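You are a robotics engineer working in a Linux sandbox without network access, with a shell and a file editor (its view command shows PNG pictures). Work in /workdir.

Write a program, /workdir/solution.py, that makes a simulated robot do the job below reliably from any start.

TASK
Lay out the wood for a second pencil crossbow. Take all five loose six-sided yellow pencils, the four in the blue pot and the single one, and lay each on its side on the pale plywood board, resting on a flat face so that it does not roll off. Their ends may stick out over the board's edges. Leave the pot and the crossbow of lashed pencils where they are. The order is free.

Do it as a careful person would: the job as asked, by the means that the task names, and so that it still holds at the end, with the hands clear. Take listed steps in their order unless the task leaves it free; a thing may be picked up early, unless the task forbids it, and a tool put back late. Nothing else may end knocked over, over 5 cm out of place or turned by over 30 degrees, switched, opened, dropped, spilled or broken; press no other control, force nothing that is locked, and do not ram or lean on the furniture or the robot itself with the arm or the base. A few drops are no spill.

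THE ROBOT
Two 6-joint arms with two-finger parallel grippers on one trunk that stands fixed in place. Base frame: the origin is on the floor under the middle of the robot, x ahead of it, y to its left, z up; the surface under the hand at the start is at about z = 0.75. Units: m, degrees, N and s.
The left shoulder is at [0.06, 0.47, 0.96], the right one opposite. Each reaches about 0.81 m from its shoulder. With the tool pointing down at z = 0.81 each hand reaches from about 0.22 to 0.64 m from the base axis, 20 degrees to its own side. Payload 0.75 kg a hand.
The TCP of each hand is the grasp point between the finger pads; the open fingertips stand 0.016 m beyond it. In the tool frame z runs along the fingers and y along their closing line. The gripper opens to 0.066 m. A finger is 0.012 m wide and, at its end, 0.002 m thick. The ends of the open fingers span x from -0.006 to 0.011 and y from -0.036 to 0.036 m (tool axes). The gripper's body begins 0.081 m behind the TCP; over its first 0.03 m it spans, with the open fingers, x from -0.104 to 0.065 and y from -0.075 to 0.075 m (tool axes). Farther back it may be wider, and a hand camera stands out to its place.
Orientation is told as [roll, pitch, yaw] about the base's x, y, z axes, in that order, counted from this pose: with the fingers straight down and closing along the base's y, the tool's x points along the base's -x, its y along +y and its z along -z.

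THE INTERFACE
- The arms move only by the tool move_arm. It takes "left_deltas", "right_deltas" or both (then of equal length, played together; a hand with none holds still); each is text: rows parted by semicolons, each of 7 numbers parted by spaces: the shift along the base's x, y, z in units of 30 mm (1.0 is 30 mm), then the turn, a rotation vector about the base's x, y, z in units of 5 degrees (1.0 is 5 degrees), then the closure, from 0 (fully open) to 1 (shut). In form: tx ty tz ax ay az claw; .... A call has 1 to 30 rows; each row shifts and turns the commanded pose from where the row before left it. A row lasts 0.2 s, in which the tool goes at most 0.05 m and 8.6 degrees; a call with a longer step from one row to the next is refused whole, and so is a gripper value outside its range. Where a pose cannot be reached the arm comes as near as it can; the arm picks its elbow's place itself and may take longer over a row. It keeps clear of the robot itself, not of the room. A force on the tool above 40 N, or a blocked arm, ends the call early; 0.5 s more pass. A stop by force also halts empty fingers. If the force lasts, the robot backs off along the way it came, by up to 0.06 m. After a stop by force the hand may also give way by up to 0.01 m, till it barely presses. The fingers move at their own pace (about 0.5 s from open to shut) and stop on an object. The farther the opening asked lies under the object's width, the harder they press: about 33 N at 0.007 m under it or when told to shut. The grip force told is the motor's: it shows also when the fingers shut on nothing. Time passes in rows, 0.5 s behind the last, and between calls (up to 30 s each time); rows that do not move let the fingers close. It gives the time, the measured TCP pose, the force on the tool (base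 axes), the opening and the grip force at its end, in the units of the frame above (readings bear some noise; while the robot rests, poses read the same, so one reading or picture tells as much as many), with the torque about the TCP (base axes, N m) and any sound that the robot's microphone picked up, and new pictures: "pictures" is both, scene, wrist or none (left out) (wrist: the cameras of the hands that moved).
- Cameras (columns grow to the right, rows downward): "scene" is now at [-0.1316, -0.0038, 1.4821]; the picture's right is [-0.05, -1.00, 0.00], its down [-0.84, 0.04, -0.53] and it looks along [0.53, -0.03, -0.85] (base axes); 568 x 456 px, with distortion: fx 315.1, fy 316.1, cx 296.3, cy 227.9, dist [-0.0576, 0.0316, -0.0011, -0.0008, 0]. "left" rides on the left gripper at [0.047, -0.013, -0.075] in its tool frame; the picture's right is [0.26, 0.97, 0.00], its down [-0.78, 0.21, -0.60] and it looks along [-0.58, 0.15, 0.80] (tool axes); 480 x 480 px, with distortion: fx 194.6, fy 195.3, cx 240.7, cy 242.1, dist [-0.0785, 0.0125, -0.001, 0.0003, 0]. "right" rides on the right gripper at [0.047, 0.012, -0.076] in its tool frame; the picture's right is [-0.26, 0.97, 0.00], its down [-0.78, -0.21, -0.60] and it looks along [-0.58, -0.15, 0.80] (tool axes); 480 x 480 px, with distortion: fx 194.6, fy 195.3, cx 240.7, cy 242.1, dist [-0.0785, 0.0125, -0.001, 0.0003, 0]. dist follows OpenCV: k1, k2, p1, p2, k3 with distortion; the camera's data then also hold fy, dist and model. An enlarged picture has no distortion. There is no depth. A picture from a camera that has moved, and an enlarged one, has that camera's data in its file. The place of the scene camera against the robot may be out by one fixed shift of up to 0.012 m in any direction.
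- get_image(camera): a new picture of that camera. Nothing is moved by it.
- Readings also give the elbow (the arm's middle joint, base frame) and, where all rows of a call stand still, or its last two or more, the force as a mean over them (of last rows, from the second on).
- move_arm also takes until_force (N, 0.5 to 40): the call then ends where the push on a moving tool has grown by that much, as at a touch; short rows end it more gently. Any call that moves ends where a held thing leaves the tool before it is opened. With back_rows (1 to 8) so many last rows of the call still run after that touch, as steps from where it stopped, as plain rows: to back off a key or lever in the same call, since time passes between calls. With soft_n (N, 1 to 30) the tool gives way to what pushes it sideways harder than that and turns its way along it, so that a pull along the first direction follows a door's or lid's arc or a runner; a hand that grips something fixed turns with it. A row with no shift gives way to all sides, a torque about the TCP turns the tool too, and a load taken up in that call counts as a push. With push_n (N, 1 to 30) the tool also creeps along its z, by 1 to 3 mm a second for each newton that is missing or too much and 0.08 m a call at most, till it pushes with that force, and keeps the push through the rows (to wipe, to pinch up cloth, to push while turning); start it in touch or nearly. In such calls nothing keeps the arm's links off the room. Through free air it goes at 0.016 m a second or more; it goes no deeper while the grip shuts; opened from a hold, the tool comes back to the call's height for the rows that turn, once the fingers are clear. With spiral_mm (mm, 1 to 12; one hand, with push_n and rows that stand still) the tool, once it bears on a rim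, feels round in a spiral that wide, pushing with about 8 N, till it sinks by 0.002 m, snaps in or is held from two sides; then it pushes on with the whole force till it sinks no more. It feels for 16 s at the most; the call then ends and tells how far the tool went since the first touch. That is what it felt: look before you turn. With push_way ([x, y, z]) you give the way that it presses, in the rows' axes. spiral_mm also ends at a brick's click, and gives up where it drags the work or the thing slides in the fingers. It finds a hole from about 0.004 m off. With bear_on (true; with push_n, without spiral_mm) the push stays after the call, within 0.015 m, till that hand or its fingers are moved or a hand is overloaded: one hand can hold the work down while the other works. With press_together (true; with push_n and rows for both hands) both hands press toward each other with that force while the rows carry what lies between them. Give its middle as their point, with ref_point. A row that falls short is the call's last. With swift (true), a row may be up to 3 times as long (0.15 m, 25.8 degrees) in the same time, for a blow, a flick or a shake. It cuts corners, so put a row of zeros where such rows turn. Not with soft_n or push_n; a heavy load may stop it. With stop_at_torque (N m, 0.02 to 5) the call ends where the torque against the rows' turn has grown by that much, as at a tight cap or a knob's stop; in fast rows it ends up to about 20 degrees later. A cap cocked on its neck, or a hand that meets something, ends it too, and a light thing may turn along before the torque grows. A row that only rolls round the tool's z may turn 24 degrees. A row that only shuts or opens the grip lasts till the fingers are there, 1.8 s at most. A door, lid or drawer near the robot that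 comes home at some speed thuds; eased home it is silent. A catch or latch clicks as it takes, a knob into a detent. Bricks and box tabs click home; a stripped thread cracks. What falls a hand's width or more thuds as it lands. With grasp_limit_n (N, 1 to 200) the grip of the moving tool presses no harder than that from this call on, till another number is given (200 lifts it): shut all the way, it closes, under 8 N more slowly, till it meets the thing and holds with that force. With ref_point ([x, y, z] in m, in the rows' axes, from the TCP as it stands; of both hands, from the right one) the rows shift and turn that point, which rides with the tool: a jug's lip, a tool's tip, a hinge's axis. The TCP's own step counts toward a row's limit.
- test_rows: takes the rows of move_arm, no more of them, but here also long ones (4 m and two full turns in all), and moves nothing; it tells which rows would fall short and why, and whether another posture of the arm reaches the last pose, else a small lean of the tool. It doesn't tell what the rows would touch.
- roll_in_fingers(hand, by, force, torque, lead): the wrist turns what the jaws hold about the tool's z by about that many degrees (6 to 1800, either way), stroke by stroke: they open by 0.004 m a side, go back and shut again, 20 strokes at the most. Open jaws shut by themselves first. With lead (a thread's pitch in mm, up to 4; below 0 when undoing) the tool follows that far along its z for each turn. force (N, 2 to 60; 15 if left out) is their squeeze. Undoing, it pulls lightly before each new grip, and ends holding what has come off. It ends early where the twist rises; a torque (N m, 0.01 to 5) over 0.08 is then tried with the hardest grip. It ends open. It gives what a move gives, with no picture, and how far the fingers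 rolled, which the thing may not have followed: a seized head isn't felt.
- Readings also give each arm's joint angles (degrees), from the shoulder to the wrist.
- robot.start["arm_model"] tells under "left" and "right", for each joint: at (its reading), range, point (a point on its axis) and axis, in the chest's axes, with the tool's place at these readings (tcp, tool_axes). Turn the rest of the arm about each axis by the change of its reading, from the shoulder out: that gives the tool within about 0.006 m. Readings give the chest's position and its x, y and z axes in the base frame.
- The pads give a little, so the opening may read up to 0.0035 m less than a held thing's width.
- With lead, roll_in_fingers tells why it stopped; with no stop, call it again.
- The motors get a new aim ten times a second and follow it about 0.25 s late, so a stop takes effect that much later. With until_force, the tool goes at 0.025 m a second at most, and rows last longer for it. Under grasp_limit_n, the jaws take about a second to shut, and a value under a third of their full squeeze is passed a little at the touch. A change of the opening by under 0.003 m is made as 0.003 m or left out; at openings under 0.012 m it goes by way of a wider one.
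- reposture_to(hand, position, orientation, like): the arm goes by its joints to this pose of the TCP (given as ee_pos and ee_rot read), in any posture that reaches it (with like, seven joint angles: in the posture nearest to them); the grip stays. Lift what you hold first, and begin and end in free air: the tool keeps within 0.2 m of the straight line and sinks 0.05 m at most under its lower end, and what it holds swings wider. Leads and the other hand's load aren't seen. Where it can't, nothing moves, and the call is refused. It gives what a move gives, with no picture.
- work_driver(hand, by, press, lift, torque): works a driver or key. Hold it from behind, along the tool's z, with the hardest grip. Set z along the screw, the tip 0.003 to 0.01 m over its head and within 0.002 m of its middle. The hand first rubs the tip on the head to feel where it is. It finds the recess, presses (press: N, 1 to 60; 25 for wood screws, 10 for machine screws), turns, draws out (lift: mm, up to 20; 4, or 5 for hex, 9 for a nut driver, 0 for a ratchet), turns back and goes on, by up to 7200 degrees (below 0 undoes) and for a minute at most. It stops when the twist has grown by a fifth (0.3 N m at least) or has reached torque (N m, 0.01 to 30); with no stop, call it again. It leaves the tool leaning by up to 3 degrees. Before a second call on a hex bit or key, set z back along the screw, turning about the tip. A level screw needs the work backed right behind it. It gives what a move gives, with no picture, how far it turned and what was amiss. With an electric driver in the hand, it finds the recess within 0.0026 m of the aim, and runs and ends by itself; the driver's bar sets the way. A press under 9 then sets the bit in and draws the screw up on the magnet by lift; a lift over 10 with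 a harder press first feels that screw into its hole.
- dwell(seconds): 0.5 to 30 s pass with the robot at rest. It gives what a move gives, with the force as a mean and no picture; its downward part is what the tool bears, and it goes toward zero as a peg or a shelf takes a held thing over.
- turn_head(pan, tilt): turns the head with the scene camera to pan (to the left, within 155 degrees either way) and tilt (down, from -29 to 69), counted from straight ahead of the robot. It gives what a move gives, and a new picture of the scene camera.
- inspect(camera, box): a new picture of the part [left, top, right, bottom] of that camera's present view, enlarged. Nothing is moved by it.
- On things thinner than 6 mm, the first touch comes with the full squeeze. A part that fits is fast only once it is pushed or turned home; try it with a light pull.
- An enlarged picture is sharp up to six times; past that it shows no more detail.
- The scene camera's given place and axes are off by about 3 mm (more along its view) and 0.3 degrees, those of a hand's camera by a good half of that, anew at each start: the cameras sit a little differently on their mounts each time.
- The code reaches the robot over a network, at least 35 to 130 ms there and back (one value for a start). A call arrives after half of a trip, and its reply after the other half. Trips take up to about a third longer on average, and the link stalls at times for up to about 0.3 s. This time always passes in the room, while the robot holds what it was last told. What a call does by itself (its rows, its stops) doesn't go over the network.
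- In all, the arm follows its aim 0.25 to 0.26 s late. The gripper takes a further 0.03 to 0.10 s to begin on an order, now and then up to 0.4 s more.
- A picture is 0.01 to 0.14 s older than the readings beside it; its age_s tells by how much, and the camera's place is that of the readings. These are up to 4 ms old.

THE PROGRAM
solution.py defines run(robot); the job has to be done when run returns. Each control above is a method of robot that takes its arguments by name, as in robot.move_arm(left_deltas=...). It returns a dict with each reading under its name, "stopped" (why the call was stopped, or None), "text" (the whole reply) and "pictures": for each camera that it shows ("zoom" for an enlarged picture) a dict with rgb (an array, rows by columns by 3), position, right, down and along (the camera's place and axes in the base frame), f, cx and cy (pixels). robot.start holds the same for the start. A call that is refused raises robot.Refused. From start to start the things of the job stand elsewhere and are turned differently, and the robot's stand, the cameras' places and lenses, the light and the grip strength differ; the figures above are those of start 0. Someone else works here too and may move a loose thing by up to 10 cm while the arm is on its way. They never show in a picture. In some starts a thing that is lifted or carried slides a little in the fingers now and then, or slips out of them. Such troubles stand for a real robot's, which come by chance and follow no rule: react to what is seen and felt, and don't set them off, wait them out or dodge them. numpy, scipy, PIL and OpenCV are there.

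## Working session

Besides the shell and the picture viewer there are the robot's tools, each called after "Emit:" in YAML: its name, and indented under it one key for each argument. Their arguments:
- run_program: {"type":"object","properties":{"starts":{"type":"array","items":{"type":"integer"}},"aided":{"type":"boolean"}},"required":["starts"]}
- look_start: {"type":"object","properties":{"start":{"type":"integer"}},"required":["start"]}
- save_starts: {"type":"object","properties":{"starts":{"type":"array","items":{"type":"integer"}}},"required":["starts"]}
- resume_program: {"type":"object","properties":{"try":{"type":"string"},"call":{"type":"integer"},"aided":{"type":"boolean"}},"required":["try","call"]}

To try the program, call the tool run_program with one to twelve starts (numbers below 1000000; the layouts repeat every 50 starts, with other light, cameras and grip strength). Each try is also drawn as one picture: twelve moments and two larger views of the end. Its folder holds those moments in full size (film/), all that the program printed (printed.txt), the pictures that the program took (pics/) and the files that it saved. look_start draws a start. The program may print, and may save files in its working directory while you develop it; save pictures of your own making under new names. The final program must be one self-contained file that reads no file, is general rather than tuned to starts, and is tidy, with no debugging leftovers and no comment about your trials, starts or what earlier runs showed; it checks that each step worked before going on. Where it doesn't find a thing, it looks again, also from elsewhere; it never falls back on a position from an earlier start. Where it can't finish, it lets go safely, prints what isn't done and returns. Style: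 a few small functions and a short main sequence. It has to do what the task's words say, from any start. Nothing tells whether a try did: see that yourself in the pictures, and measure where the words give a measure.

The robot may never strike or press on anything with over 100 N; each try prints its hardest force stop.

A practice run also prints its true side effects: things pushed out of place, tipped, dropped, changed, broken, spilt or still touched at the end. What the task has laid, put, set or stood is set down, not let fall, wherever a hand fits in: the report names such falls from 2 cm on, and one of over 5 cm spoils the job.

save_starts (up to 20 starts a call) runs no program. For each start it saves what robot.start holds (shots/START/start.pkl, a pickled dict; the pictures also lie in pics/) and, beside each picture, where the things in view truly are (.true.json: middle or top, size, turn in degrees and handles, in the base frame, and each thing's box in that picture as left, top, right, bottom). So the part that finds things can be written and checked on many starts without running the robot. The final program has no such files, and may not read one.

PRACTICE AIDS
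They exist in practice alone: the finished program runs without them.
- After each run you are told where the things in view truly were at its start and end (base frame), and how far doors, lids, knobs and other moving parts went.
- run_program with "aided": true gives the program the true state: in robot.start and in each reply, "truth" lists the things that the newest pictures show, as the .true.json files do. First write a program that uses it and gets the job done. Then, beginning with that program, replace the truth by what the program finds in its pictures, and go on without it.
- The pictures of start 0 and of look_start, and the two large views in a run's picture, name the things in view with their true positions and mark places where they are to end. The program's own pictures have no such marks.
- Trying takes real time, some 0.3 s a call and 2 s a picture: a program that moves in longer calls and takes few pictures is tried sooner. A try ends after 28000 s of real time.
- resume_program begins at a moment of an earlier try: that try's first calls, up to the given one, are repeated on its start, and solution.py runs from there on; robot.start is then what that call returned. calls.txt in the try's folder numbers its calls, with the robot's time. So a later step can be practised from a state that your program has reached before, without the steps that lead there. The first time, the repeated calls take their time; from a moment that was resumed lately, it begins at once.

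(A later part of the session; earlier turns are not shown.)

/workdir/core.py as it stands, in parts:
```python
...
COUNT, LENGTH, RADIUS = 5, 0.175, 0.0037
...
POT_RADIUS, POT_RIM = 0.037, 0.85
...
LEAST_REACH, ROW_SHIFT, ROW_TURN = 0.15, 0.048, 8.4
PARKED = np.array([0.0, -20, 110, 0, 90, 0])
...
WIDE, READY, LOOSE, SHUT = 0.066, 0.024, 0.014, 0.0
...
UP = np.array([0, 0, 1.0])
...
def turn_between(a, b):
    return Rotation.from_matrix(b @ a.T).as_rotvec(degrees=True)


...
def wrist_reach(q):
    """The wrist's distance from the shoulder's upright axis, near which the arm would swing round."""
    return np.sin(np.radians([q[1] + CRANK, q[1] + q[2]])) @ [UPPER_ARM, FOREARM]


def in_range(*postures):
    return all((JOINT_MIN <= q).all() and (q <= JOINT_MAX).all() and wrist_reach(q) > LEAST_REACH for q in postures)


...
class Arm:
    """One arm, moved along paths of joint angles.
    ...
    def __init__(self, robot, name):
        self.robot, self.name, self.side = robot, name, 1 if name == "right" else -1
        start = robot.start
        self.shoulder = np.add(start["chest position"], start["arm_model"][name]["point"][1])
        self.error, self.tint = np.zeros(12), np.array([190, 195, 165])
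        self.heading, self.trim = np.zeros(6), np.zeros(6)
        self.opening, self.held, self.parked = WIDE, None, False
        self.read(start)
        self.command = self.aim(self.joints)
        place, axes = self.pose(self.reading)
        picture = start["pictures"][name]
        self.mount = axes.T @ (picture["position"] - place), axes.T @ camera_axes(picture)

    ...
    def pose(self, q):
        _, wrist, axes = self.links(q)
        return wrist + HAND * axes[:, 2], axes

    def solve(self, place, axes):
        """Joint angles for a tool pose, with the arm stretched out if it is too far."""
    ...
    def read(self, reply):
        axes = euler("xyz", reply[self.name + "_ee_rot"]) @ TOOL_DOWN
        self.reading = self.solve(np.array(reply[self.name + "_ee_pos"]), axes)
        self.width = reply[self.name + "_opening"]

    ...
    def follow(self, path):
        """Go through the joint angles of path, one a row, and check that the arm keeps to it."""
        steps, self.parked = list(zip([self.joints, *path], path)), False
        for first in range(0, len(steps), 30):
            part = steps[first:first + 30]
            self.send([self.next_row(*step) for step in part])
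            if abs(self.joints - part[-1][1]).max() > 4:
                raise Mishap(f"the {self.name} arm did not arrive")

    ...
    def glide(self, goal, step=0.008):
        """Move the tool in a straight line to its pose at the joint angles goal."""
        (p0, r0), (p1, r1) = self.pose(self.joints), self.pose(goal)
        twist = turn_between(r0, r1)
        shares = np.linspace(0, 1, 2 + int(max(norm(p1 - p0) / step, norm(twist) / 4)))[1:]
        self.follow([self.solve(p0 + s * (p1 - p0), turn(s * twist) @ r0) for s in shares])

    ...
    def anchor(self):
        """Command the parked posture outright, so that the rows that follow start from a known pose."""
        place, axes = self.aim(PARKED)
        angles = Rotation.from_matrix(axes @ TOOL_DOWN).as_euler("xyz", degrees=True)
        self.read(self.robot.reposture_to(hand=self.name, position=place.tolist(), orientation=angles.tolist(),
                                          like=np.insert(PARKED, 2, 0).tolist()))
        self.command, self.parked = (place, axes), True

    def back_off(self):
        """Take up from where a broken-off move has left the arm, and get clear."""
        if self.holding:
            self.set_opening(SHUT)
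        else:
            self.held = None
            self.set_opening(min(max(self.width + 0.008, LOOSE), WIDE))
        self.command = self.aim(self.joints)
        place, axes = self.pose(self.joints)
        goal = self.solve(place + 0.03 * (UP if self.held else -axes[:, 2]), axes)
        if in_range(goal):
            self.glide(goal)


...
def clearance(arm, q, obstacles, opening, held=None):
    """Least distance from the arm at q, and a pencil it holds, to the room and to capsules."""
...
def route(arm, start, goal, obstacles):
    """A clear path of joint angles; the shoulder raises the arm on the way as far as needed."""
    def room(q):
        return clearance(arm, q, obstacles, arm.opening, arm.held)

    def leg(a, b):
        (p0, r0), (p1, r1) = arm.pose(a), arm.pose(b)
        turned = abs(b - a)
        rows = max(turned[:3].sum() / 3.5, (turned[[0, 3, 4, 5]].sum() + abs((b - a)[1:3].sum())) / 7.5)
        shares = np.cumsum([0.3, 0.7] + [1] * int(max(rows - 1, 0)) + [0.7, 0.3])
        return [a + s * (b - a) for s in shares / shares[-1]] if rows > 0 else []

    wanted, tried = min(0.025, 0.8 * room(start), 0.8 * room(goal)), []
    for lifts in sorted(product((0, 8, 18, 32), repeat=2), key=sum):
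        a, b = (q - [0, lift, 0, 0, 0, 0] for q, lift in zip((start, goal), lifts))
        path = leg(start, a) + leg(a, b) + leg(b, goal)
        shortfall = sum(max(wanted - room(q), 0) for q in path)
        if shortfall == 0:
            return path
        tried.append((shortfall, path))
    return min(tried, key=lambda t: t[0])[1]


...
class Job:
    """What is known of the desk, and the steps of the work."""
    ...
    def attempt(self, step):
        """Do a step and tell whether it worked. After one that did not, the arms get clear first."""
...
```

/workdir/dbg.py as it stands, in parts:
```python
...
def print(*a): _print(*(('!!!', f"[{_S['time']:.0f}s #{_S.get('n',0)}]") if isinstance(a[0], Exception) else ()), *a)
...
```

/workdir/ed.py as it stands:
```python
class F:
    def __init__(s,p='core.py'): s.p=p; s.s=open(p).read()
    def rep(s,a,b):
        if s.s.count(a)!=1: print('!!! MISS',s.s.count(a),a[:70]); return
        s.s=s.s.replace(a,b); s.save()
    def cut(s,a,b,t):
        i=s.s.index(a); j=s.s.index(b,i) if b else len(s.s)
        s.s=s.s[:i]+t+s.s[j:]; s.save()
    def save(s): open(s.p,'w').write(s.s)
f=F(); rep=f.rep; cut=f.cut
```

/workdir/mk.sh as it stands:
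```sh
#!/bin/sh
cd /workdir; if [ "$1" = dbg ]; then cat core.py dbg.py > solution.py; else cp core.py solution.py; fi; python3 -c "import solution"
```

```bash
cd /workdir && cat > st2.py <<'EOF'
import os; os.environ["OMP_NUM_THREADS"]="1"
import pickle, numpy as np, core, collections
from core import *
np.set_printoptions(suppress=True, precision=3, linewidth=200)
class R: start=pickle.load(open('shots/0/start.pkl','rb'))
AR={n:Arm(R,n) for n in ('left','right')}
A=pickle.load(open('/tmp/st.pkl','rb'))
def leg(a,b):
    turned=abs(b-a)
    rows = max(turned[:3].sum() / 3.5, (turned[[0, 3, 4, 5]].sum() + abs((b - a)[1:3].sum())) / 7.5)
    shares = np.cumsum([0.3, 0.7] + [1] * int(max(rows - 1, 0)) + [0.7, 0.3])
    return [a + s * (b - a) for s in shares / shares[-1]] if rows > 1e-3 else []
def shoulder(arm,q,k): return q-[0,(0,8,18,32)[k],0,0,0,0]
def cart(arm,q,k):
    p,ax=arm.pose(q); return np.append(arm.solve(p+(0,.05,.1,.16)[k]*UP,ax)[:3],q[3:])
def go(a,up,filt):
    name,start,goal,obs,op,held=a[6:]; arm=AR[name]
    room=lambda q: clearance(arm,q,obs,op,held)
    wanted=min(.025,.8*room(start),.8*room(goal)); T=[]
    for ks in sorted(product(range(4),repeat=2),key=lambda k:sum((0,8,18,32)[i] for i in k)):
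        x,y=up(arm,start,ks[0]),up(arm,goal,ks[1])
        if filt and not in_range(*[q for q,k in zip((x,y),ks) if k]): continue
        path=leg(start,x)+leg(x,y)+leg(y,goal); r=np.array([room(q) for q in path]); sf=np.maximum(wanted-r,0).sum()
        T.append((sf,ks,round(r.min(),4),round(wanted,4)))
        if sf==0: break
    return min(T)
for nm,up,f in (('old',shoulder,0),('filt',shoulder,1),('cart',cart,1)):
    X=[go(a,up,f) for a in A]
    print(nm,collections.Counter(x[1] for x in X))
    for a,x in zip(A,X):
        if x[0]>0: print('   ',a[0],x[1:],a[7].round(),a[8].round())
EOF
python3 st2.py
```

```text
old Counter({(0, 0): 1628, (0, 1): 114, (1, 0): 98, (1, 1): 56, (2, 0): 44, (1, 2): 29, (0, 2): 25, (2, 2): 16, (2, 1): 15, (3, 0): 14, (3, 3): 10, (1, 3): 9, (2, 3): 9, (0, 3): 6, (3, 1): 4, (3, 2): 3})
    make_way ((3, 0), np.float64(0.0005), np.float64(0.0017)) [ 37.  50.  61.  32.  59. 101.] [  0. -20. 110.   0.  90.   0.]
    make_way ((3, 0), np.float64(-0.0297), np.float64(-0.0255)) [16. 18. 80.  0. 82. 16.] [  0. -20. 110.   0.  90.   0.]
    make_way ((3, 0), np.float64(-0.0297), np.float64(-0.0255)) [16. 18. 80.  0. 82. 16.] [  0. -20. 110.   0.  90.   0.]
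    pick ((0, 3), np.float64(0.0064), np.float64(0.0112)) [ 26.  28.  77.  21.  90. -37.] [32. 45. 75. 15. 86. 27.]
filt Counter({(0, 0): 1628, (0, 1): 114, (1, 0): 98, (1, 1): 56, (2, 0): 44, (1, 2): 28, (0, 2): 25, (2, 1): 16, (2, 2): 16, (3, 0): 14, (3, 3): 10, (1, 3): 10, (2, 3): 9, (0, 3): 6, (3, 1): 4, (3, 2): 2})
    make_way ((3, 0), np.float64(0.0005), np.float64(0.0017)) [ 37.  50.  61.  32.  59. 101.] [  0. -20. 110.   0.  90.   0.]
    make_way ((3, 0), np.float64(-0.0297), np.float64(-0.0255)) [16. 18. 80.  0. 82. 16.] [  0. -20. 110.   0.  90.   0.]
    lay ((1, 3), np.float64(-0.0003), np.float64(0.0165)) [ -2. -12. 157.  88.  95.  24.] [ 47.  51.  56.  23.  81. 157.]
    make_way ((3, 0), np.float64(-0.0297), np.float64(-0.0255)) [16. 18. 80.  0. 82. 16.] [  0. -20. 110.   0.  90.   0.]
    pick ((0, 3), np.float64(0.0064), np.float64(0.0112)) [ 26.  28.  77.  21.  90. -37.] [32. 45. 75. 15. 86. 27.]
cart Counter({(0, 0): 1744, (1, 0): 119, (0, 1): 61, (1, 1): 52, (0, 2): 23, (2, 0): 23, (1, 2): 20, (2, 1): 11, (2, 3): 7, (2, 2): 5, (3, 2): 4, (3, 0): 4, (3, 1): 4, (0, 3): 3})
    lay ((2, 1), np.float64(0.014), np.float64(0.0149)) [  6.  -3. 132.  71.  86.  51.] [ 67.  39.  86. -28.  21.  -2.]
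    look_round ((0, 0), np.float64(0.0154), 0.025) [  48.   44.   44.   12.   95. -147.] [ 43.  48.  38.  12.  97. 120.]
    look_round ((0, 0), np.float64(0.0234), 0.025) [ 16.   7. 109.  29.  59.   2.] [ 44.  37.  57.  -3.  97. -16.]
    make_way ((0, 0), np.float64(0.0205), 0.025) [ 56.  48.  59.   0.  73. 106.] [  0. -20. 110.   0.  90.   0.]
    look_round ((0, 0), np.float64(-0.025), np.float64(0.0235)) [-23.  23. 115.  48.  75.  -6.] [ 39.  43.  55.  -9. 107. -22.]
    pick ((0, 0), np.float64(0.0024), np.float64(0.02)) [ 39.  43.  55.  -9. 107. -22.] [23. 30. 99.  6. 65. 20.]
    lay ((2, 2), np.float64(0.0094), np.float64(0.0149)) [ 12.  15. 107.  73.  84.  58.] [58. 40. 82.  4. 25. 24.]
    make_way ((1, 0), np.float64(0.0052), 0.025) [59. 51. 54. -7. 61. 27.] [  0. -20. 110.   0.  90.   0.]
    make_way ((1, 0), np.float64(0.0068), np.float64(0.0187)) [48. 45. 71. 26. 47.  1.] [  0. -20. 110.   0.  90.   0.]
    make_way ((1, 0), np.float64(0.005), 0.025) [49. 44. 69. 15. 49.  8.] [  0. -20. 110.   0.  90.   0.]
    look_round ((0, 0), np.float64(-0.0036), np.float64(0.0208)) [  29.   39.   76.   55.   75. -111.] [ 26.  40.  84.  55.  73. 105.]
    look_round ((0, 0), np.float64(-0.0036), np.float64(0.0208)) [19. 36. 91. 53. 75. 99.] [  23.   35.   85.   53.   77. -117.]
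    look_round ((0, 0), np.float64(0.0172), 0.025) [  25.   32.   90.   54.   75. -119.] [20. 34. 96. 54. 73. 98.]
    look_round ((0, 0), np.float64(0.0237), 0.025) [  0. -20. 110.  -0.  90.   0.] [ 37.  37.  57.  11.  91. 157.]
    look_round ((0, 0), np.float64(0.0008), 0.025) [ 37.  37.  57.  11.  91. 157.] [  40.   37.   56.   11.   91. -155.]
    make_way ((0, 0), np.float64(0.0151), 0.025) [ 54.  41.  49. -12.  88.  39.] [  0. -20. 110.   0.  90.   0.]
    look_round ((0, 0), np.float64(0.0249), 0.025) [ 43.  17.  68.  -4. 106.  27.] [ -8.  19.  97.  39. 100.  46.]
    look_round ((0, 0), np.float64(0.0234), 0.025) [ 42.  17.  68.  -4. 107.  27.] [ -8.  19.  96.  39. 100.  46.]
    look_round ((0, 0), np.float64(0.022), 0.025) [ 42.  17.  68.  -4. 107.  26.] [ -8.  19.  96.  39. 100.  46.]
    look_round ((0, 0), np.float64(0.0206), 0.025) [ 42.  17.  68.  -4. 107.  26.] [ -8.  19.  96.  39. 101.  46.]
    make_way ((0, 0), np.float64(-0.0103), np.float64(0.0239)) [47. 47. 38.  8. 86.  2.] [  0. -20. 110.   0.  90.   0.]
    make_way ((0, 0), np.float64(-0.0154), np.float64(0.0017)) [ 37.  50.  61.  32.  59. 101.] [  0. -20. 110.   0.  90.   0.]
    lay ((0, 3), np.float64(0.0067), np.float64(0.0147)) [ 17.   5. 122.  71.  87.  49.] [ 40.  35.  91.  33.  35. -62.]
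    make_way ((0, 0), np.float64(-0.002), np.float64(0.0236)) [ 38.  51.  58.  29.  77. -45.] [  0. -20. 110.   0.  90.   0.]
    make_way ((0, 0), np.float64(-0.0303), np.float64(-0.0255)) [16. 18. 80.  0. 82. 16.] [  0. -20. 110.   0.  90.   0.]
    look_round ((0, 0), np.float64(0.0122), 0.025) [15. 32. 98. 52. 76. 94.] [  20.   30.   93.   53.   77. -123.]
    look_round ((0, 0), np.float64(0.0115), np.float64(0.025)) [  3.  12. 105.  24.  77.  10.] [ 40.  34.  70.  -9. 101.  25.]
    look_round ((0, 0), np.float64(0.02), np.float64(0.0219)) [  45.   52.   41.   39.   97. -103.] [48. 50. 42. 25. 93. 79.]
    look_round ((0, 0), np.float64(-0.0252), np.float64(0.0234)) [-23.  23. 115.  48.  75.  -6.] [ 39.  43.  54.  -9. 107. -22.]
    pick ((0, 0), np.float64(0.0148), np.float64(0.0234)) [ 39.  43.  54.  -9. 107. -22.] [ 27.  20. 115.  -0.  45.  27.]
    look_round ((0, 0), np.float64(0.0134), 0.025) [ -0. -20. 110.   0.  90.  -0.] [  39.   45.   47.   26.   85. -127.]
    look_round ((0, 0), np.float64(0.0097), 0.025) [  39.   45.   47.   26.   85. -127.] [ 46.  39.  55.   9.  78. 134.]
    make_way ((0, 0), np.float64(0.0065), np.float64(0.0172)) [ 41.  44.  68.  11.  57. 135.] [  0. -20. 110.   0.  90.   0.]
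    lay ((0, 0), np.float64(0.0002), np.float64(0.007)) [ -4.  -3. 131.  64.  94.  48.] [ 38.  48.  64.  32.  57. -77.]
    make_way ((0, 0), np.float64(-0.0047), np.float64(0.007)) [ 38.  48.  64.  32.  57. -77.] [  0. -20. 110.   0.  90.   0.]
    look_round ((1, 1), np.float64(0.0154), np.float64(0.0202)) [ 86.  49.  47. -36. 101. 114.] [24. 35. 94. 56. 72. 10.]
    look_round ((0, 0), np.float64(0.0022), np.float64(0.0217)) [ 26.  40.  83.  55.  73. 106.] [  29.   37.   82.   55.   73. -159.]
    look_round ((0, 0), np.float64(0.0087), np.float64(0.024)) [ 37.  42.  55.  24.  94. 157.] [  39.   42.   53.   24.   95. -156.]
    make_way ((0, 0), np.float64(0.021), 0.025) [56. 47. 61.  0. 72. 20.] [  0. -20. 110.   0.  90.   0.]
    look_round ((0, 0), np.float64(0.0199), 0.025) [ 37.  34.  86.  65.  44. -96.] [ 39.  34.  82.  45.  45. 102.]
    make_way ((0, 0), np.float64(-0.0187), np.float64(0.008)) [ 41.  51.  54.   0.  75. 108.] [  0. -20. 110.   0.  90.   0.]
    lay ((2, 0), np.float64(0.0059), np.float64(0.0156)) [ 17.   5. 123.  71.  87.  48.] [ 46.  52.  58.  32.  50. -33.]
    make_way ((1, 0), np.float64(-0.0066), 0.025) [ 46.  52.  58.  32.  50. -33.] [  0. -20. 110.   0.  90.   0.]
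    make_way ((2, 0), np.float64(0.0135), 0.025) [ 49.  51.  63.  40.  49. -34.] [  0. -20. 110.   0.  90.   0.]
    look_round ((0, 0), np.float64(0.0082), 0.025) [  0. -20. 110.  -0.  90.   0.] [  42.   56.   46.   54.   74. -137.]
    make_way ((0, 0), np.float64(0.0179), 0.025) [50. 38. 70. 36. 44. 30.] [  0. -20. 110.   0.  90.   0.]
    look_round ((0, 0), np.float64(0.0133), 0.025) [  3.  12. 105.  24.  77.  10.] [ 40.  33.  70.  -9. 101.  26.]
    lay ((2, 0), np.float64(0.0097), np.float64(0.013)) [ 13.   4. 118.  74.  82.  59.] [ 75.  56.  51. -22.  45.  70.]
    make_way ((1, 0), np.float64(0.0187), 0.025) [ 73.  56.  49. -24.  52.  65.] [  0. -20. 110.   0.  90.   0.]
    make_way ((0, 0), np.float64(0.019), np.float64(0.0222)) [37. 45. 72. 14. 94. 52.] [  0. -20. 110.   0.  90.   0.]
    look_round ((0, 0), np.float64(-0.0046), np.float64(0.02)) [  29.   40.   76.   55.   75. -111.] [ 26.  40.  84.  55.  73. 105.]
    look_round ((0, 0), np.float64(0.0092), 0.025) [ 37.  42.  54.  24.  94. 157.] [  40.   42.   52.   24.   95. -155.]
    make_way ((0, 0), np.float64(0.0222), 0.025) [56. 46. 62.  0. 71. 20.] [  0. -20. 110.   0.  90.   0.]
    make_way ((1, 0), np.float64(-0.0091), np.float64(0.0156)) [43. 46. 65. 18. 65. 71.] [  0. -20. 110.   0.  90.   0.]
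    make_way ((0, 0), np.float64(0.021), 0.025) [52. 47. 39. 12. 96. -7.] [  0. -20. 110.   0.  90.   0.]
    make_way ((1, 0), np.float64(0.0236), 0.025) [ 40.  55.  56.  40.  85. -66.] [  0. -20. 110.   0.  90.   0.]
    make_way ((0, 0), np.float64(-0.0005), np.float64(0.0206)) [41. 44. 61. 42. 72. -1.] [  0. -20. 110.   0.  90.   0.]
    make_way ((0, 0), np.float64(-0.0002), 0.025) [ 51.  55.  51.  30.  64. 103.] [  0. -20. 110.   0.  90.   0.]
    make_way ((0, 0), np.float64(0.0246), 0.025) [ 48.  46.  64.  16.  75. -21.] [  0. -20. 110.   0.  90.   0.]
    make_way ((0, 0), np.float64(0.0217), 0.025) [59. 57. 43. -1. 95. -5.] [  0. -20. 110.   0.  90.   0.]
    look_round ((0, 0), np.float64(0.0069), 0.025) [  30.   38.   79.   55.   74. -111.] [ 27.  39.  86.  56.  72. 105.]
    look_round ((0, 0), np.float64(0.0207), 0.025) [ 38.  39.  59.  24.  92. 156.] [  40.   39.   57.   24.   93. -156.]
    make_way ((0, 0), np.float64(-0.0054), np.float64(0.023)) [46. 47. 40. 12. 96. 32.] [  0. -20. 110.   0.  90.   0.]
    look_round ((0, 0), np.float64(0.015), 0.025) [  36.   33.   77.   43.   71. -144.] [ 27.  38.  84.  55.  73. 152.]
    look_round ((0, 0), np.float64(0.0222), np.float64(0.0247)) [  0. -20. 110.  -0.  90.  -0.] [ 37.  43.  52.  24.  95. 157.]
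    look_round ((0, 0), np.float64(0.0037), np.float64(0.0247)) [ 37.  43.  52.  24.  95. 157.] [  39.   43.   51.   24.   96. -155.]
    make_way ((0, 0), np.float64(0.0108), 0.025) [46. 39. 54. 12. 84. 15.] [  0. -20. 110.   0.  90.   0.]
    look_round ((0, 0), np.float64(0.0242), 0.025) [ 42.  17.  68.  -4. 106.  27.] [ -8.  19.  97.  39. 100.  46.]
    look_round ((0, 0), np.float64(0.022), 0.025) [  7.  29. 104.  48.  79.  88.] [  12.   26.  101.   49.   80. -129.]
    look_round ((0, 0), np.float64(0.0229), np.float64(0.0242)) [ 92.  58.  41. -52.  86. 144.] [  89.   56.   39.  -40.   85. -132.]
    look_round ((0, 0), np.float64(-0.0256), np.float64(0.0231)) [-23.  23. 115.  49.  75.  -6.] [ 39.  43.  54.  -9. 107. -22.]
    pick ((0, 0), np.float64(0.0144), np.float64(0.0231)) [ 39.  43.  54.  -9. 107. -22.] [ 27.  20. 114.   0.  45.  27.]
    lay ((2, 1), np.float64(0.0117), np.float64(0.0152)) [ 12.  15. 107.  73.  84.  58.] [ 59.  41.  83.  26.  22. -78.]
    lay ((2, 1), np.float64(0.0097), np.float64(0.0172)) [ 23.   7. 107.  59.  79.  53.] [ 60.  38.  87.  26.  20. -78.]
    make_way ((0, 0), np.float64(0.0134), 0.025) [46. 40. 57. 26. 76. 12.] [  0. -20. 110.   0.  90.   0.]
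    look_round ((0, 0), np.float64(0.0245), 0.025) [ 43.  17.  68.  -4. 106.  27.] [ -8.  19.  97.  39. 100.  46.]
    look_round ((0, 0), np.float64(0.0232), 0.025) [ 42.  17.  68.  -4. 106.  27.] [ -9.  19.  96.  39. 100.  46.]
    look_round ((0, 0), np.float64(0.0211), 0.025) [ 42.  17.  68.  -4. 107.  26.] [ -9.  19.  96.  39. 101.  46.]
    look_round ((1, 0), np.float64(0.0048), 0.025) [ 16.  26.  93.  40.  77. 151.] [  39.   27.   74.   11.   84. -157.]
    make_way ((0, 0), np.float64(0.0231), 0.025) [ 46.  43.  45.  -3. 104. 121.] [  0. -20. 110.   0.  90.   0.]
    lay ((0, 1), np.float64(0.0165), 0.025) [33. 41. 81. 16. 84. 28.] [ 50.  55.  51.  22.  49. 121.]
    make_way ((0, 0), np.float64(-0.0098), 0.025) [ 50.  55.  51.  22.  49. 121.] [  0. -20. 110.   0.  90.   0.]
    look_round ((0, 0), np.float64(0.0245), 0.025) [ 43.  17.  68.  -4. 106.  27.] [ -8.  19.  97.  39. 100.  46.]
    look_round ((0, 0), np.float64(0.0215), 0.025) [ 42.  17.  68.  -4. 107.  26.] [ -8.  19.  96.  39. 101.  46.]
    look_round ((0, 0), np.float64(0.0206), 0.025) [ 42.  17.  68.  -4. 107.  26.] [ -8.  19.  96.  39. 101.  46.]
    look_round ((0, 0), np.float64(0.0116), 0.025) [ 18.  33.  93.  52.  77. 144.] [  27.   26.   89.   42.   73. -154.]
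    make_way ((0, 0), np.float64(0.0149), np.float64(0.0244)) [42. 33. 65. 12. 80. 55.] [  0. -20. 110.   0.  90.   0.]
    lay ((3, 1), np.float64(0.0149), np.float64(0.0149)) [  5.   5. 121.  70.  87.  53.] [ 71.  37.  88. -35.  31.  88.]
    look_round ((0, 0), np.float64(0.0057), 0.025) [  33.   42.   73.   55.   73. -153.] [ 32.  42.  77.  56.  72. 158.]
    look_round ((0, 0), np.float64(0.0146), 0.025) [ 14.  32.  96.  51.  78. 141.] [  24.   23.   94.   42.   73. -157.]
    make_way ((0, 0), np.float64(0.0234), 0.025) [40. 28. 73. 12. 77. 53.] [  0. -20. 110.   0.  90.   0.]
    make_way ((1, 0), np.float64(0.0101), 0.025) [ 47.  49.  63.  29.  51. 115.] [  0. -20. 110.   0.  90.   0.]
    make_way ((0, 0), np.float64(-0.0303), np.float64(-0.0255)) [16. 18. 80.  0. 82. 16.] [  0. -20. 110.   0.  90.   0.]
    look_round ((0, 0), np.float64(0.0114), 0.025) [  36.   45.   67.   55.   72. -149.] [ 39.  44.  64.  42.  71. 130.]
    look_round ((0, 0), np.float64(0.0097), 0.025) [ 11.  30.  98.  49.  80. 138.] [  22.   24.   92.   41.   76. -113.]
    look_round ((0, 0), np.float64(-0.0018), 0.025) [ 21.  28.  88.  41.  75. 156.] [  23.   28.   85.   41.   76. -156.]
    look_round ((0, 0), np.float64(0.0051), 0.025) [  37.   43.   59.   41.   76. -138.] [ 42.  44.  53.  26.  79. 143.]
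    look_round ((0, 0), np.float64(0.0147), 0.025) [  3.  11. 105.  24.  77.  10.] [ 40.  33.  70.  -9. 101.  26.]
    make_way ((1, 0), np.float64(0.0233), 0.025) [ 49.  45.  70.  30.  54. -16.] [  0. -20. 110.   0.  90.   0.]
    lay ((3, 0), np.float64(0.0042), np.float64(0.0144)) [ -6.  -4. 132.  72.  84.  55.] [ 57.  33.  94. -18.  20.  56.]
    make_way ((1, 0), np.float64(0.0103), 0.025) [ 63.  54.  52. -28.  80.  45.] [  0. -20. 110.   0.  90.   0.]
    look_round ((0, 0), np.float64(0.023), 0.025) [ 42.  17.  68.  -4. 106.  26.] [ -9.  19.  96.  39. 100.  46.]
    look_round ((0, 0), np.float64(0.0219), 0.025) [ 42.  17.  68.  -4. 107.  26.] [ -9.  19.  96.  39. 101.  46.]
    look_round ((0, 0), np.float64(0.0144), 0.025) [ 18.  22. 113.  71.  52. 148.] [  19.   24.  103.   66.   54. -113.]
    look_round ((0, 0), np.float64(0.0117), 0.025) [  43.   31.   73.   22.   59. -145.] [ 46.  48.  39.   8.  85. 136.]
    make_way ((2, 0), np.float64(0.0199), 0.025) [ 67.  52.  59. -36.  61.  53.] [  0. -20. 110.   0.  90.   0.]
    make_way ((1, 0), np.float64(0.0112), 0.025) [52. 43. 71. 10. 46. 23.] [  0. -20. 110.   0.  90.   0.]
    make_way ((0, 0), np.float64(-0.0024), 0.025) [ 61.  57.  45. -22.  76.  38.] [  0. -20. 110.   0.  90.   0.]
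    make_way ((1, 0), np.float64(0.0118), 0.025) [45. 39. 80. 26. 40.  5.] [  0. -20. 110.   0.  90.   0.]
    lay ((1, 1), np.float64(0.0219), 0.025) [33. 41. 81. 16. 84. 28.] [ 66.  59.  44. -31.  66. -90.]
    make_way ((0, 0), np.float64(0.0231), 0.025) [ 66.  59.  44. -31.  66. -90.] [  0. -20. 110.   0.  90.   0.]
    make_way ((0, 0), np.float64(0.0007), 0.025) [49. 48. 44. 25. 81. 17.] [  0. -20. 110.   0.  90.   0.]
    make_way ((0, 0), np.float64(-0.0036), 0.025) [50. 56. 44.  1. 94.  5.] [  0. -20. 110.   0.  90.   0.]
    look_round ((0, 0), np.float64(-0.0231), 0.025) [-23.  23. 115.  48.  75.  -6.] [ 39.  42.  55.  -9. 107. -21.]
    pick ((0, 0), np.float64(0.0166), 0.025) [ 39.  42.  55.  -9. 107. -21.] [ 27.  20. 115.  -0.  45.  27.]
    make_way ((0, 0), np.float64(0.0074), np.float64(0.0183)) [ 42.  47.  61.   0.  72. 136.] [  0. -20. 110.   0.  90.   0.]
    lay ((1, 1), np.float64(-0.0012), np.float64(0.0151)) [ 12.  15. 107.  73.  84.  58.] [ 47.  48.  64.  24.  43. -62.]
    make_way ((1, 0), np.float64(0.0122), 0.025) [ 47.  48.  64.  24.  43. -62.] [  0. -20. 110.   0.  90.   0.]
    lay ((2, 1), np.float64(0.0098), np.float64(0.0177)) [ 23.   7. 108.  59.  78.  54.] [ 47.  50.  61.  28.  51. -61.]
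    make_way ((1, 0), np.float64(0.0141), 0.025) [ 47.  50.  61.  28.  51. -61.] [  0. -20. 110.   0.  90.   0.]
    lay ((0, 0), np.float64(-0.0109), np.float64(0.0152)) [21. 23. 85. 61. 83. 86.] [ 44.  58.  47.  35.  69. -56.]
    make_way ((0, 0), np.float64(-0.0026), 0.025) [ 44.  58.  47.  35.  69. -56.] [  0. -20. 110.   0.  90.   0.]
    look_round ((0, 0), np.float64(0.0205), 0.025) [   1.   20.  111.   60.   66. -124.] [ -2.  19. 119.  61.  64. 138.]
    look_round ((0, 0), np.float64(0.0211), np.float64(0.0239)) [  0. -20. 110.  -0.  90.   0.] [ 43.  43.  69.  58.  43. -83.]
    look_round ((0, 0), np.float64(-0.0237), np.float64(0.0248)) [-23.  23. 115.  49.  75.  -6.] [ 40.  43.  55.  -9. 107. -21.]
    pick ((0, 0), np.float64(0.0159), np.float64(0.0248)) [ 40.  43.  55.  -9. 107. -21.] [ 27.  20. 114.  -0.  45.  27.]
    lay ((1, 1), np.float64(0.0069), np.float64(0.0151)) [ 11.  13. 106.  72.  86.  61.] [57. 53. 61. 33. 30.  3.]
    make_way ((2, 0), np.float64(0.0072), 0.025) [57. 53. 61. 33. 30.  3.] [  0. -20. 110.   0.  90.   0.]
    lay ((2, 0), np.float64(0.0066), np.float64(0.0179)) [ 23.   5. 107.  59.  80.  57.] [63. 56. 49. -8. 45. 30.]
    make_way ((1, 0), np.float64(-0.0027), 0.025) [63. 56. 49. -8. 45. 30.] [  0. -20. 110.   0.  90.   0.]
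    lay ((0, 0), np.float64(-0.0013), np.float64(0.0148)) [ 23.  14.  94.  61.  69. -84.] [  59.   51.   60.    5.   36. -159.]
    lay ((0, 0), np.float64(0.0098), np.float64(0.0152)) [32. 11. 92. 50. 72. 88.] [51. 50. 67. 41. 31. -9.]
    make_way ((2, 0), np.float64(0.0052), 0.025) [51. 50. 67. 41. 31. -9.] [  0. -20. 110.   0.  90.   0.]
    make_way ((0, 0), np.float64(0.0114), 0.025) [ 42.  36.  71.  38.  50. -22.] [  0. -20. 110.   0.  90.   0.]
    look_round ((0, 0), np.float64(0.0021), 0.025) [  28.   25.   81.   27.   76. -144.] [ 36.  32.  66.  11.  87. 155.]
    pick ((0, 0), np.float64(0.0063), np.float64(0.0112)) [ 26.  28.  77.  21.  90. -37.] [32. 45. 75. 15. 86. 27.]
    lay ((0, 0), np.float64(0.0094), 0.025) [33. 41. 81. 16. 84. 28.] [48. 57. 51. 28. 43. 91.]
    make_way ((0, 0), np.float64(-0.0327), 0.025) [48. 57. 51. 28. 43. 91.] [  0. -20. 110.   0.  90.   0.]
    look_round ((0, 0), np.float64(0.0246), 0.025) [ 42.  17.  68.  -4. 106.  27.] [ -8.  19.  97.  39. 100.  46.]
    look_round ((0, 0), np.float64(0.0242), 0.025) [ 42.  16.  69.  -4. 106.  27.] [ -8.  19.  97.  39. 100.  46.]
    look_round ((0, 0), np.float64(0.0221), 0.025) [ 42.  17.  68.  -4. 106.  26.] [ -9.  19.  96.  39. 101.  46.]
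    look_round ((0, 0), np.float64(0.0209), 0.025) [ 42.  17.  68.  -4. 107.  26.] [ -9.  19.  96.  39. 101.  46.]
    look_round ((0, 0), np.float64(0.0242), 0.025) [ 43.  17.  68.  -4. 107.  27.] [ -8.  19.  97.  39. 100.  46.]
    look_round ((0, 0), np.float64(0.0242), 0.025) [ 43.  17.  68.  -4. 107.  27.] [ -8.  19.  97.  39. 100.  46.]
    look_round ((0, 0), np.float64(0.0236), 0.025) [ 43.  17.  68.  -4. 107.  27.] [ -8.  19.  97.  39. 100.  46.]
    look_round ((0, 0), np.float64(0.0225), 0.025) [ 42.  17.  68.  -4. 107.  27.] [ -8.  19.  96.  39. 100.  46.]
    look_round ((0, 0), np.float64(0.0198), 0.025) [ 42.  17.  67.  -4. 107.  26.] [ -8.  20.  95.  39. 101.  46.]
    look_round ((0, 0), np.float64(0.0187), 0.025) [ 42.  17.  67.  -4. 107.  26.] [ -8.  20.  95.  39. 101.  46.]
    look_round ((0, 0), np.float64(0.0159), np.float64(0.0231)) [  0. -20. 110.   0.  90.  -0.] [ 38.  41.  58.  26.  79. 138.]
    look_round ((0, 0), np.float64(0.0003), np.float64(0.0231)) [ 38.  41.  58.  26.  79. 138.] [  42.   42.   52.   26.   81. -126.]
    make_way ((0, 0), np.float64(0.0133), 0.025) [ 43.  46.  64.  12.  60. -50.] [  0. -20. 110.   0.  90.   0.]
    lay ((0, 0), np.float64(-0.0107), np.float64(0.0152)) [ -5.   5. 121.  72.  84.  57.] [ 39.  51.  63.  40.  71. -62.]
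    make_way ((1, 0), np.float64(0.0159), 0.025) [ 39.  51.  63.  40.  71. -62.] [  0. -20. 110.   0.  90.   0.]
    make_way ((1, 0), np.float64(0.0243), 0.025) [ 46.  50.  59.  23.  74. -51.] [  0. -20. 110.   0.  90.   0.]
```

```bash
cd /workdir && python3 - <<'EOF'
from ed import *
rep('''        path = leg(start, a) + leg(a, b) + leg(b, goal)
''','''        if tried and min(wrist_reach(a), wrist_reach(b)) < 0.7 * LEAST_REACH:
            continue
        path = leg(start, a) + leg(a, b) + leg(b, goal)
''')
rep('''        self.opening, self.held, self.parked = WIDE, None, False
''','''        self.opening, self.held = WIDE, None
        self.parked = self.astray = False
''')
rep('''            if abs(self.joints - part[-1][1]).max() > 4:
                raise''','''            self.astray = abs(self.joints - part[-1][1]).max() > 4
            if self.astray:
                raise''')
rep('''        if in_range(goal):
            self.glide(goal)
''','''        if self.astray and place[2] > POT_RIM + LENGTH:
            self.astray = False
            self.anchor()
        elif in_range(goal):
            self.glide(goal)
''')
EOF
python3 - <<'EOF'
import pickle,glob,numpy as np
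s=pickle.load(open('/workdir/shots/0/start.pkl','rb'))
keep={k:(np.array(v).tolist() if not isinstance(v,dict) else v) for k,v in s.items() if k.startswith(('left_ee','right_ee','left_op','right_op','chest p'))}
keep['arm_model']={n:{'point':np.array(s['arm_model'][n]['point']).tolist()} for n in ('left','right')}
keep['pictures']={n:{k:np.array(s['pictures'][n][k]).tolist() for k in ('position','right','down','along')} for n in ('left','right')}
t='''

START = %r
for p in START["pictures"].values():
    p["position"] = np.array(p["position"])
class Shim:
    def __init__(s, r): s.r, s.start, s.Refused = r, START, r.Refused
    def __getattr__(s, n):
        def f(**k):
            x = getattr(s.r, n)(**k); print(n, x.get("right_joint angles"), x.get("right_ee_pos")); return x
        return f
def run(robot):
    job = Job(Shim(robot)); job.arms[0].parked = True; arm = job.arms[1]
    arm.read(robot.start); arm.astray = True; job.mishaps = 1
    print([job.attempt(job.wind_up) for _ in range(2)])
''' % keep
open('/workdir/solution.py','w').write(open('/workdir/core.py').read()+t)
EOF
python3 -c "import solution"
```

```text
(no output)
```

Emit:
resume_program:
  try: "020_start731999"
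  call: 172

```text
start 731999: the program ran to its end; ended at 468 s after 2 calls; force stops 0; side effects: none; picture: runs/025_start731999/film.png
truly, at the start (base frame, m): yellow pencil middle [0.329, -0.277, 0.84], turned -90.0 degrees; plywood board middle [0.396, -0.027, 0.756], turned 81.0 degrees; yellow pencil middle [0.347, -0.242, 0.84], turned -90.0 degrees; yellow pencil middle [0.311, -0.223, 0.84], turned -90.0 degrees; yellow pencil middle [0.293, -0.258, 0.84], turned -90.0 degrees; yellow pencil middle [0.34, 0.2, 0.754], turned -90.0 degrees; rubber band middle [0.508, 0.059, 0.751]; pencil pot middle [0.32, -0.25, 0.8], turned -90.0 degrees; knotted rubber band middle [0.524, -0.344, 0.751]; knotted rubber band middle [0.517, -0.405, 0.751]; rubber band middle [0.682, 0.05, 0.751]; spare plastic dart middle [0.518, 0.283, 0.756], turned -88.0 degrees; spare plastic dart middle [0.533, 0.283, 0.756], turned -89.0 degrees; spare plastic dart middle [0.548, 0.274, 0.756], turned -90.0 degrees; red dart tray middle [0.54, 0.28, 0.758], turned -90.0 degrees; white plastic dart middle [0.613, -0.37, 0.751], turned -90.0 degrees
truly, at the end (base frame, m): yellow pencil middle [0.416, -0.031, 0.765], turned -10.0 degrees; plywood board middle [0.397, -0.027, 0.756], turned 81.0 degrees; yellow pencil middle [0.395, -0.027, 0.765], turned -10.0 degrees; yellow pencil middle [0.311, -0.223, 0.84], turned -90.0 degrees; yellow pencil middle [0.294, -0.259, 0.84], turned -89.0 degrees; yellow pencil middle [0.433, -0.034, 0.766], turned -9.0 degrees; pencil pot middle [0.321, -0.25, 0.8], turned -89.0 degrees; knotted rubber band middle [0.517, -0.405, 0.751]; spare plastic dart middle [0.518, 0.283, 0.756], turned -88.0 degrees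; spare plastic dart middle [0.533, 0.283, 0.756], turned -89.0 degrees; pencil crossbow middle [0.318, -0.815, 0.76], turned -90.0 degrees; red dart tray middle [0.54, 0.28, 0.758], turned -90.0 degrees; spare plastic dart middle [0.548, 0.274, 0.756], turned -90.0 degrees; spare plastic dart middle [0.562, 0.281, 0.756], turned -91.0 degrees; white plastic dart middle [0.613, -0.37, 0.751], turned -90.0 degrees; clothes peg lever middle [0.564, -0.678, 0.759], turned to -0.0 degrees (shut 0.0, open 19.0)
truly, parts that move: clothes peg lever turns from 0 (shut) to 19 (open) degrees: -0 at the start, -0 to -0 on the way, -0 at the end
move_arm [146.3, -87.1, 0.0, 132.9, -46.9, 125.4, 90.2] [0.198, -0.4189, 1.0833]
reposture_to [0.2, -20.8, 0.0, 110.3, -0.2, 90.4, 0.1] [0.3097, -0.4697, 1.0645]
[True, True]
```

```bash
cd /workdir && cp core.py core_v8.py && ./mk.sh && cat > rec.py <<'EOF'
"""record all planned paths in the mock: python3 rec.py a b [f] -> /tmp/paths_a.pkl"""
import sys, mock, core, numpy as np, pickle
R=[]
_f=core.Arm.follow
def follow(s,path):
    if len(path)>1: R.append((s.name,np.array(path)))
    return _f(s,path)
core.Arm.follow=follow
def one(s):
    R.clear(); r=mock.one(s); return r, list(R)
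if __name__=='__main__':
    from multiprocessing import Pool
    A=[]; ok=0
    for r,x in Pool(2).imap(one, range(int(sys.argv[1]),int(sys.argv[2]))):
        A+=x; good=' on=5' in r and 'Not done' not in r; ok+=good
        if not good or (len(sys.argv)<4 and r.split('|')[1].strip()): print(r[:350],flush=True)
    print('ok',ok,'paths',len(A)); pickle.dump(A,open(f'/tmp/paths_{sys.argv[1]}.pkl','wb'))
EOF
(python3 rec.py 0 20; WIDE=1 XMAX=.46 python3 rec.py 100 116) 2>&1 | tail -30
```

```text
ok 20 paths 1640
ok 16 paths 1317
```

```bash
cd /workdir && python3 rec.py 200 214 f 2>&1 | tail -30
```

```text
207 on=4 pot [ 0.37 -0.2 ] board [ 0.32  0.13 25.43] sim 1695 cpu 83 worst -0.0301 right@11 | MOCK board moved 358 | the board has been moved | the right arm stopped: MOCK slip | the right arm stopped: MOCK slip | a pencil has come to rest on an edge | the left arm stopped: MOCK slip | MOCK board moved 674 | the left hand does not hold a pencil | M
ok 13 paths 2628
```

```bash
cd /workdir && python3 mock.py 207 208 f | cut -c330-1500; python3 - <<'EOF'
import pickle,numpy as np,json
A=sum((pickle.load(open(f'/tmp/paths_{n}.pkl','rb')) for n in (0,100,200)),[])
seen=set(); P=[]
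for n,p in A:
    cells={(n,*(q/[15,10,10,20,15,30]).round()) for q in p}
    if len(cells-seen)>=max(1,0.25*len(cells)):
        seen|=cells; P.append((n,p[np.unique(np.linspace(0,len(p)-1,min(len(p)//3+2,18)).round().astype(int))].round().astype(int).tolist()))
print(len(A),len(P),len(seen))
s=pickle.load(open('/workdir/shots/0/start.pkl','rb'))
keep={k:(np.array(v).tolist() if not isinstance(v,dict) else v) for k,v in s.items() if k.startswith(('left_ee','right_ee','left_op','right_op','chest p'))}
keep['arm_model']={n:{'point':np.array(s['arm_model'][n]['point']).tolist()} for n in ('left','right')}
keep['pictures']={n:{k:np.array(s['pictures'][n][k]).tolist() for k in ('position','right','down','along')} for n in ('left','right')}
t='''

START = %r
PATHS = %s
for p in START["pictures"].values():
    p["position"] = np.array(p["position"])
class Shim:
    start = START
def run(robot):
    import pickle
    arms = {n: Arm(Shim, n) for n in ("left", "right")}; out = []
    for n, path in PATHS:
        arm = arms[n]; Q = np.vstack([np.linspace(PARKED, path[0], 9)[:-1], path]); X = [arm.pose(q) for q in Q]
        rows = ";".join(" ".join(f"{x:.4f}" for x in [*(b[0] - a[0]) / .03, *turn_between(a[1], b[1]) / 5, 0]) for a, b in zip(X, X[1:]))
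        try: text = robot.test_rows(**{n + "_deltas": rows})["text"]
        except Exception as e: text = "EXC " + str(e)
        out.append((n, Q, text))
    pickle.dump(out, open("tests.pkl", "wb")); print(len(out), out[0][2][:300])
''' % (keep,json.dumps(P,separators=(',',':')))
open('/workdir/solution.py','w').write(open('/workdir/core.py').read()+t)
EOF
ls -la solution.py; python3 -c "import solution"
```

```text
not hold a pencil | MOCK board moved 677 | MOCK board moved 807 | the board has been moved | MOCK board moved 1029 | the board has been moved | the left arm stopped: MOCK slip | the pencil is no longer where it was seen | the pencil is no longer where it was seen | the pencil is no longer where it was seen | the pencil is no longer where it was seen | the pencil is no longer where it was seen | the pencil is no longer where it was seen | the pencil is no longer where it was seen | the pencil is no longer where it was seen | the pencil is no longer where it was seen | Not done: 4 of the five pencils have been laid on the board.
5585 2059 12934
-rw-r--r-- 1 agent agent 556195 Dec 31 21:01 solution.py
```

Emit:
resume_program:
  try: "020_start731999"
  call: 156

```text
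start 731999: the program ran to its end; ended at 540 s after 2059 calls; force stops 0; side effects: none; picture: runs/026_start731999/film.png
truly, at the start (base frame, m): yellow pencil middle [0.329, -0.277, 0.84], turned -90.0 degrees; plywood board middle [0.396, -0.027, 0.756], turned 81.0 degrees; yellow pencil middle [0.347, -0.242, 0.84], turned -90.0 degrees; yellow pencil middle [0.311, -0.223, 0.84], turned -90.0 degrees; yellow pencil middle [0.293, -0.258, 0.84], turned -90.0 degrees; yellow pencil middle [0.34, 0.2, 0.754], turned -90.0 degrees; rubber band middle [0.508, 0.059, 0.751]; pencil pot middle [0.32, -0.25, 0.8], turned -90.0 degrees; knotted rubber band middle [0.524, -0.344, 0.751]; knotted rubber band middle [0.517, -0.405, 0.751]; rubber band middle [0.682, 0.05, 0.751]; spare plastic dart middle [0.518, 0.283, 0.756], turned -88.0 degrees; spare plastic dart middle [0.533, 0.283, 0.756], turned -89.0 degrees; spare plastic dart middle [0.548, 0.274, 0.756], turned -90.0 degrees; red dart tray middle [0.54, 0.28, 0.758], turned -90.0 degrees; white plastic dart middle [0.613, -0.37, 0.751], turned -90.0 degrees
truly, at the end (base frame, m): yellow pencil middle [0.416, -0.031, 0.765], turned -10.0 degrees; plywood board middle [0.397, -0.027, 0.756], turned 81.0 degrees; yellow pencil middle [0.395, -0.027, 0.765], turned -10.0 degrees; yellow pencil middle [0.311, -0.223, 0.84], turned -90.0 degrees; yellow pencil middle [0.294, -0.259, 0.84], turned -89.0 degrees; yellow pencil middle [0.433, -0.034, 0.766], turned -9.0 degrees; pencil pot middle [0.321, -0.25, 0.8], turned -89.0 degrees; knotted rubber band middle [0.517, -0.405, 0.751]; spare plastic dart middle [0.518, 0.283, 0.756], turned -88.0 degrees; spare plastic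 dart middle [0.533, 0.283, 0.756], turned -89.0 degrees; pencil crossbow middle [0.318, -0.815, 0.76], turned -90.0 degrees; red dart tray middle [0.54, 0.28, 0.758], turned -90.0 degrees; spare plastic dart middle [0.548, 0.274, 0.756], turned -90.0 degrees; spare plastic dart middle [0.562, 0.281, 0.756], turned -91.0 degrees; white plastic dart middle [0.613, -0.37, 0.751], turned -90.0 degrees; clothes peg lever middle [0.564, -0.678, 0.759], turned to -0.0 degrees (shut 0.0, open 19.0)
truly, parts that move: red target paddle turns from 0 (shut) to 92 (open) degrees: -0 at the start, -0 to -0 on the way, -0 at the end; blue target paddle turns from 0 (shut) to 92 (open) degrees: -0 at the start, -0 to -0 on the way, -0 at the end; clothes peg lever turns from 0 (shut) to 19 (open) degrees: -0 at the start, -0 to -0 on the way, -0 at the end; lamp head turns from -50 (shut) to 25 (open) degrees: 0 at the start, 0 to 0 on the way, 0 at the end
2059 every row is in reach
```

```bash
cd /workdir && cp solution.py /tmp/testrows_solution.py; ./mk.sh; python3 - <<'EOF'
import pickle,glob,re,collections
f=sorted(glob.glob('runs/*/tests.pkl'))[-1]; O=pickle.load(open(f,'rb')); print(f,len(O))
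C=collections.Counter(re.sub(r'[-\d.]+','N',t)[:150] for n,Q,t in O)
for k,v in C.most_common(12): print(v,repr(k))
EOF
```

```text
runs/026_start731999/tests.pkl 2059
2059 'every row is in reach'
```

```bash
cd /workdir; cat mdbg.py | head -30; python3 mdbg.py 207 f 2>&1 | tail -32 | cut -c1-260
```

```text
import sys, mock, core
from mock import *
m = Mock(int(sys.argv[1]), len(sys.argv) > 2)
def e(p): 
    t = min(m.pencils(), key=lambda t: mismatch(p, t)); return f"{p.centre.round(3)} lean {np.degrees(np.arccos(p.axis[2])):.0f} err {((p.centre - t.centre) * 1000).round()}"
def wrap(name, after):
    f = getattr(Job, name)
    def g(s, *a, **k): r = f(s, *a, **k); after(s, r); return r
    setattr(Job, name, g)
wrap('scan', lambda s, r: print(round(m.t), 'scan', len(r), [e(p) for p in r if min(norm(p.centre - t.centre) for t in m.pencils()) > .006]))
wrap('survey', lambda s, r: print('  survey potted', len(s.potted), 'laid', len(s.laid), [e(p) for p in s.strays]))
wrap('choose', lambda s, r: print('  choose', r[0].name, e(r[1]), r[2].opening, round(r[2].cost, 1)))
wrap('calibrate', lambda s, r: print(round(m.t), 'calib', *[a.error[:6] - m.A[a.name].off[:6] for a in s.arms], s.head.error))
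run(m)
print('END board', m.board, 'pot', m.pot, *[f'\n {p.centre} {p.axis}' for p in m.P])
the pencil is no longer where it was seen
1386 scan 0 []
  survey potted 0 laid 4 ['[0.422 0.189 0.766] lean 90 err [ 23. -31.  12.]']
1416 scan 0 []
the pencil is no longer where it was seen
1442 scan 0 []
  survey potted 0 laid 4 ['[0.422 0.189 0.766] lean 90 err [ 23. -31.  12.]']
1470 scan 0 []
the pencil is no longer where it was seen
1497 scan 0 []
  survey potted 0 laid 4 ['[0.422 0.189 0.766] lean 90 err [ 23. -31.  12.]']
1521 scan 0 []
the pencil is no longer where it was seen
1553 scan 0 []
  survey potted 0 laid 4 ['[0.422 0.189 0.766] lean 90 err [ 23. -31.  12.]']
1581 scan 0 []
the pencil is no longer where it was seen
1612 scan 0 []
  survey potted 0 laid 4 ['[0.422 0.189 0.766] lean 90 err [ 23. -31.  12.]']
1634 scan 0 []
the pencil is no longer where it was seen
1658 scan 0 []
  survey potted 0 laid 4 ['[0.422 0.189 0.766] lean 90 err [ 23. -31.  12.]']
1681 scan 0 []
the pencil is no longer where it was seen
Not done: 4 of the five pencils have been laid on the board.
END board [0.369 0.273 4.599] pot [ 0.37 -0.2   0.75] 
 [0.353 0.251 0.766] [-0.999 -0.048  0.   ] 
 [0.364 0.311 0.766] [0.997 0.083 0.   ] 
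 [0.367 0.292 0.766] [-0.996 -0.086  0.   ] 
 [0.399 0.22  0.754] [ 0.744 -0.669  0.   ] 
 [0.356 0.273 0.766] [-0.997 -0.083  0.   ]
```

```bash
cd /workdir && python3 - <<'EOF'
import glob,json,os,numpy as np
from PIL import Image, ImageDraw
rows=[]
for S in (7139,64042,88847):
    Z=[]
    for f in sorted(glob.glob(f'runs/020_start{S}/pics/*_zoom.png')):
        j=json.load(open(f[:-4]+'.json'))
        if j['position'][2]<0.95: Z.append(f)
    print(S,[os.path.basename(z)[:3] for z in Z]); rows.append(Z)
Z=rows[0][1:]
W=300; im=Image.new('RGB',(W*5,W*2))
for i,f in enumerate(Z[:10]):
    t=Image.open(f).convert('RGB').resize((W,W)); ImageDraw.Draw(t).text((4,4),os.path.basename(f)[:3],fill='red'); im.paste(t,(i%5*W,i//5*W))
im.save('/tmp/a.jpg',quality=85)
EOF
```

```text
7139 ['093', '102', '138', '139', '178', '179', '215', '216', '248', '249']
64042 ['098', '108', '144', '145', '177', '178', '212', '213', '246', '247']
88847 ['094', '105', '143', '144', '184', '185', '222', '223', '259', '260']
```

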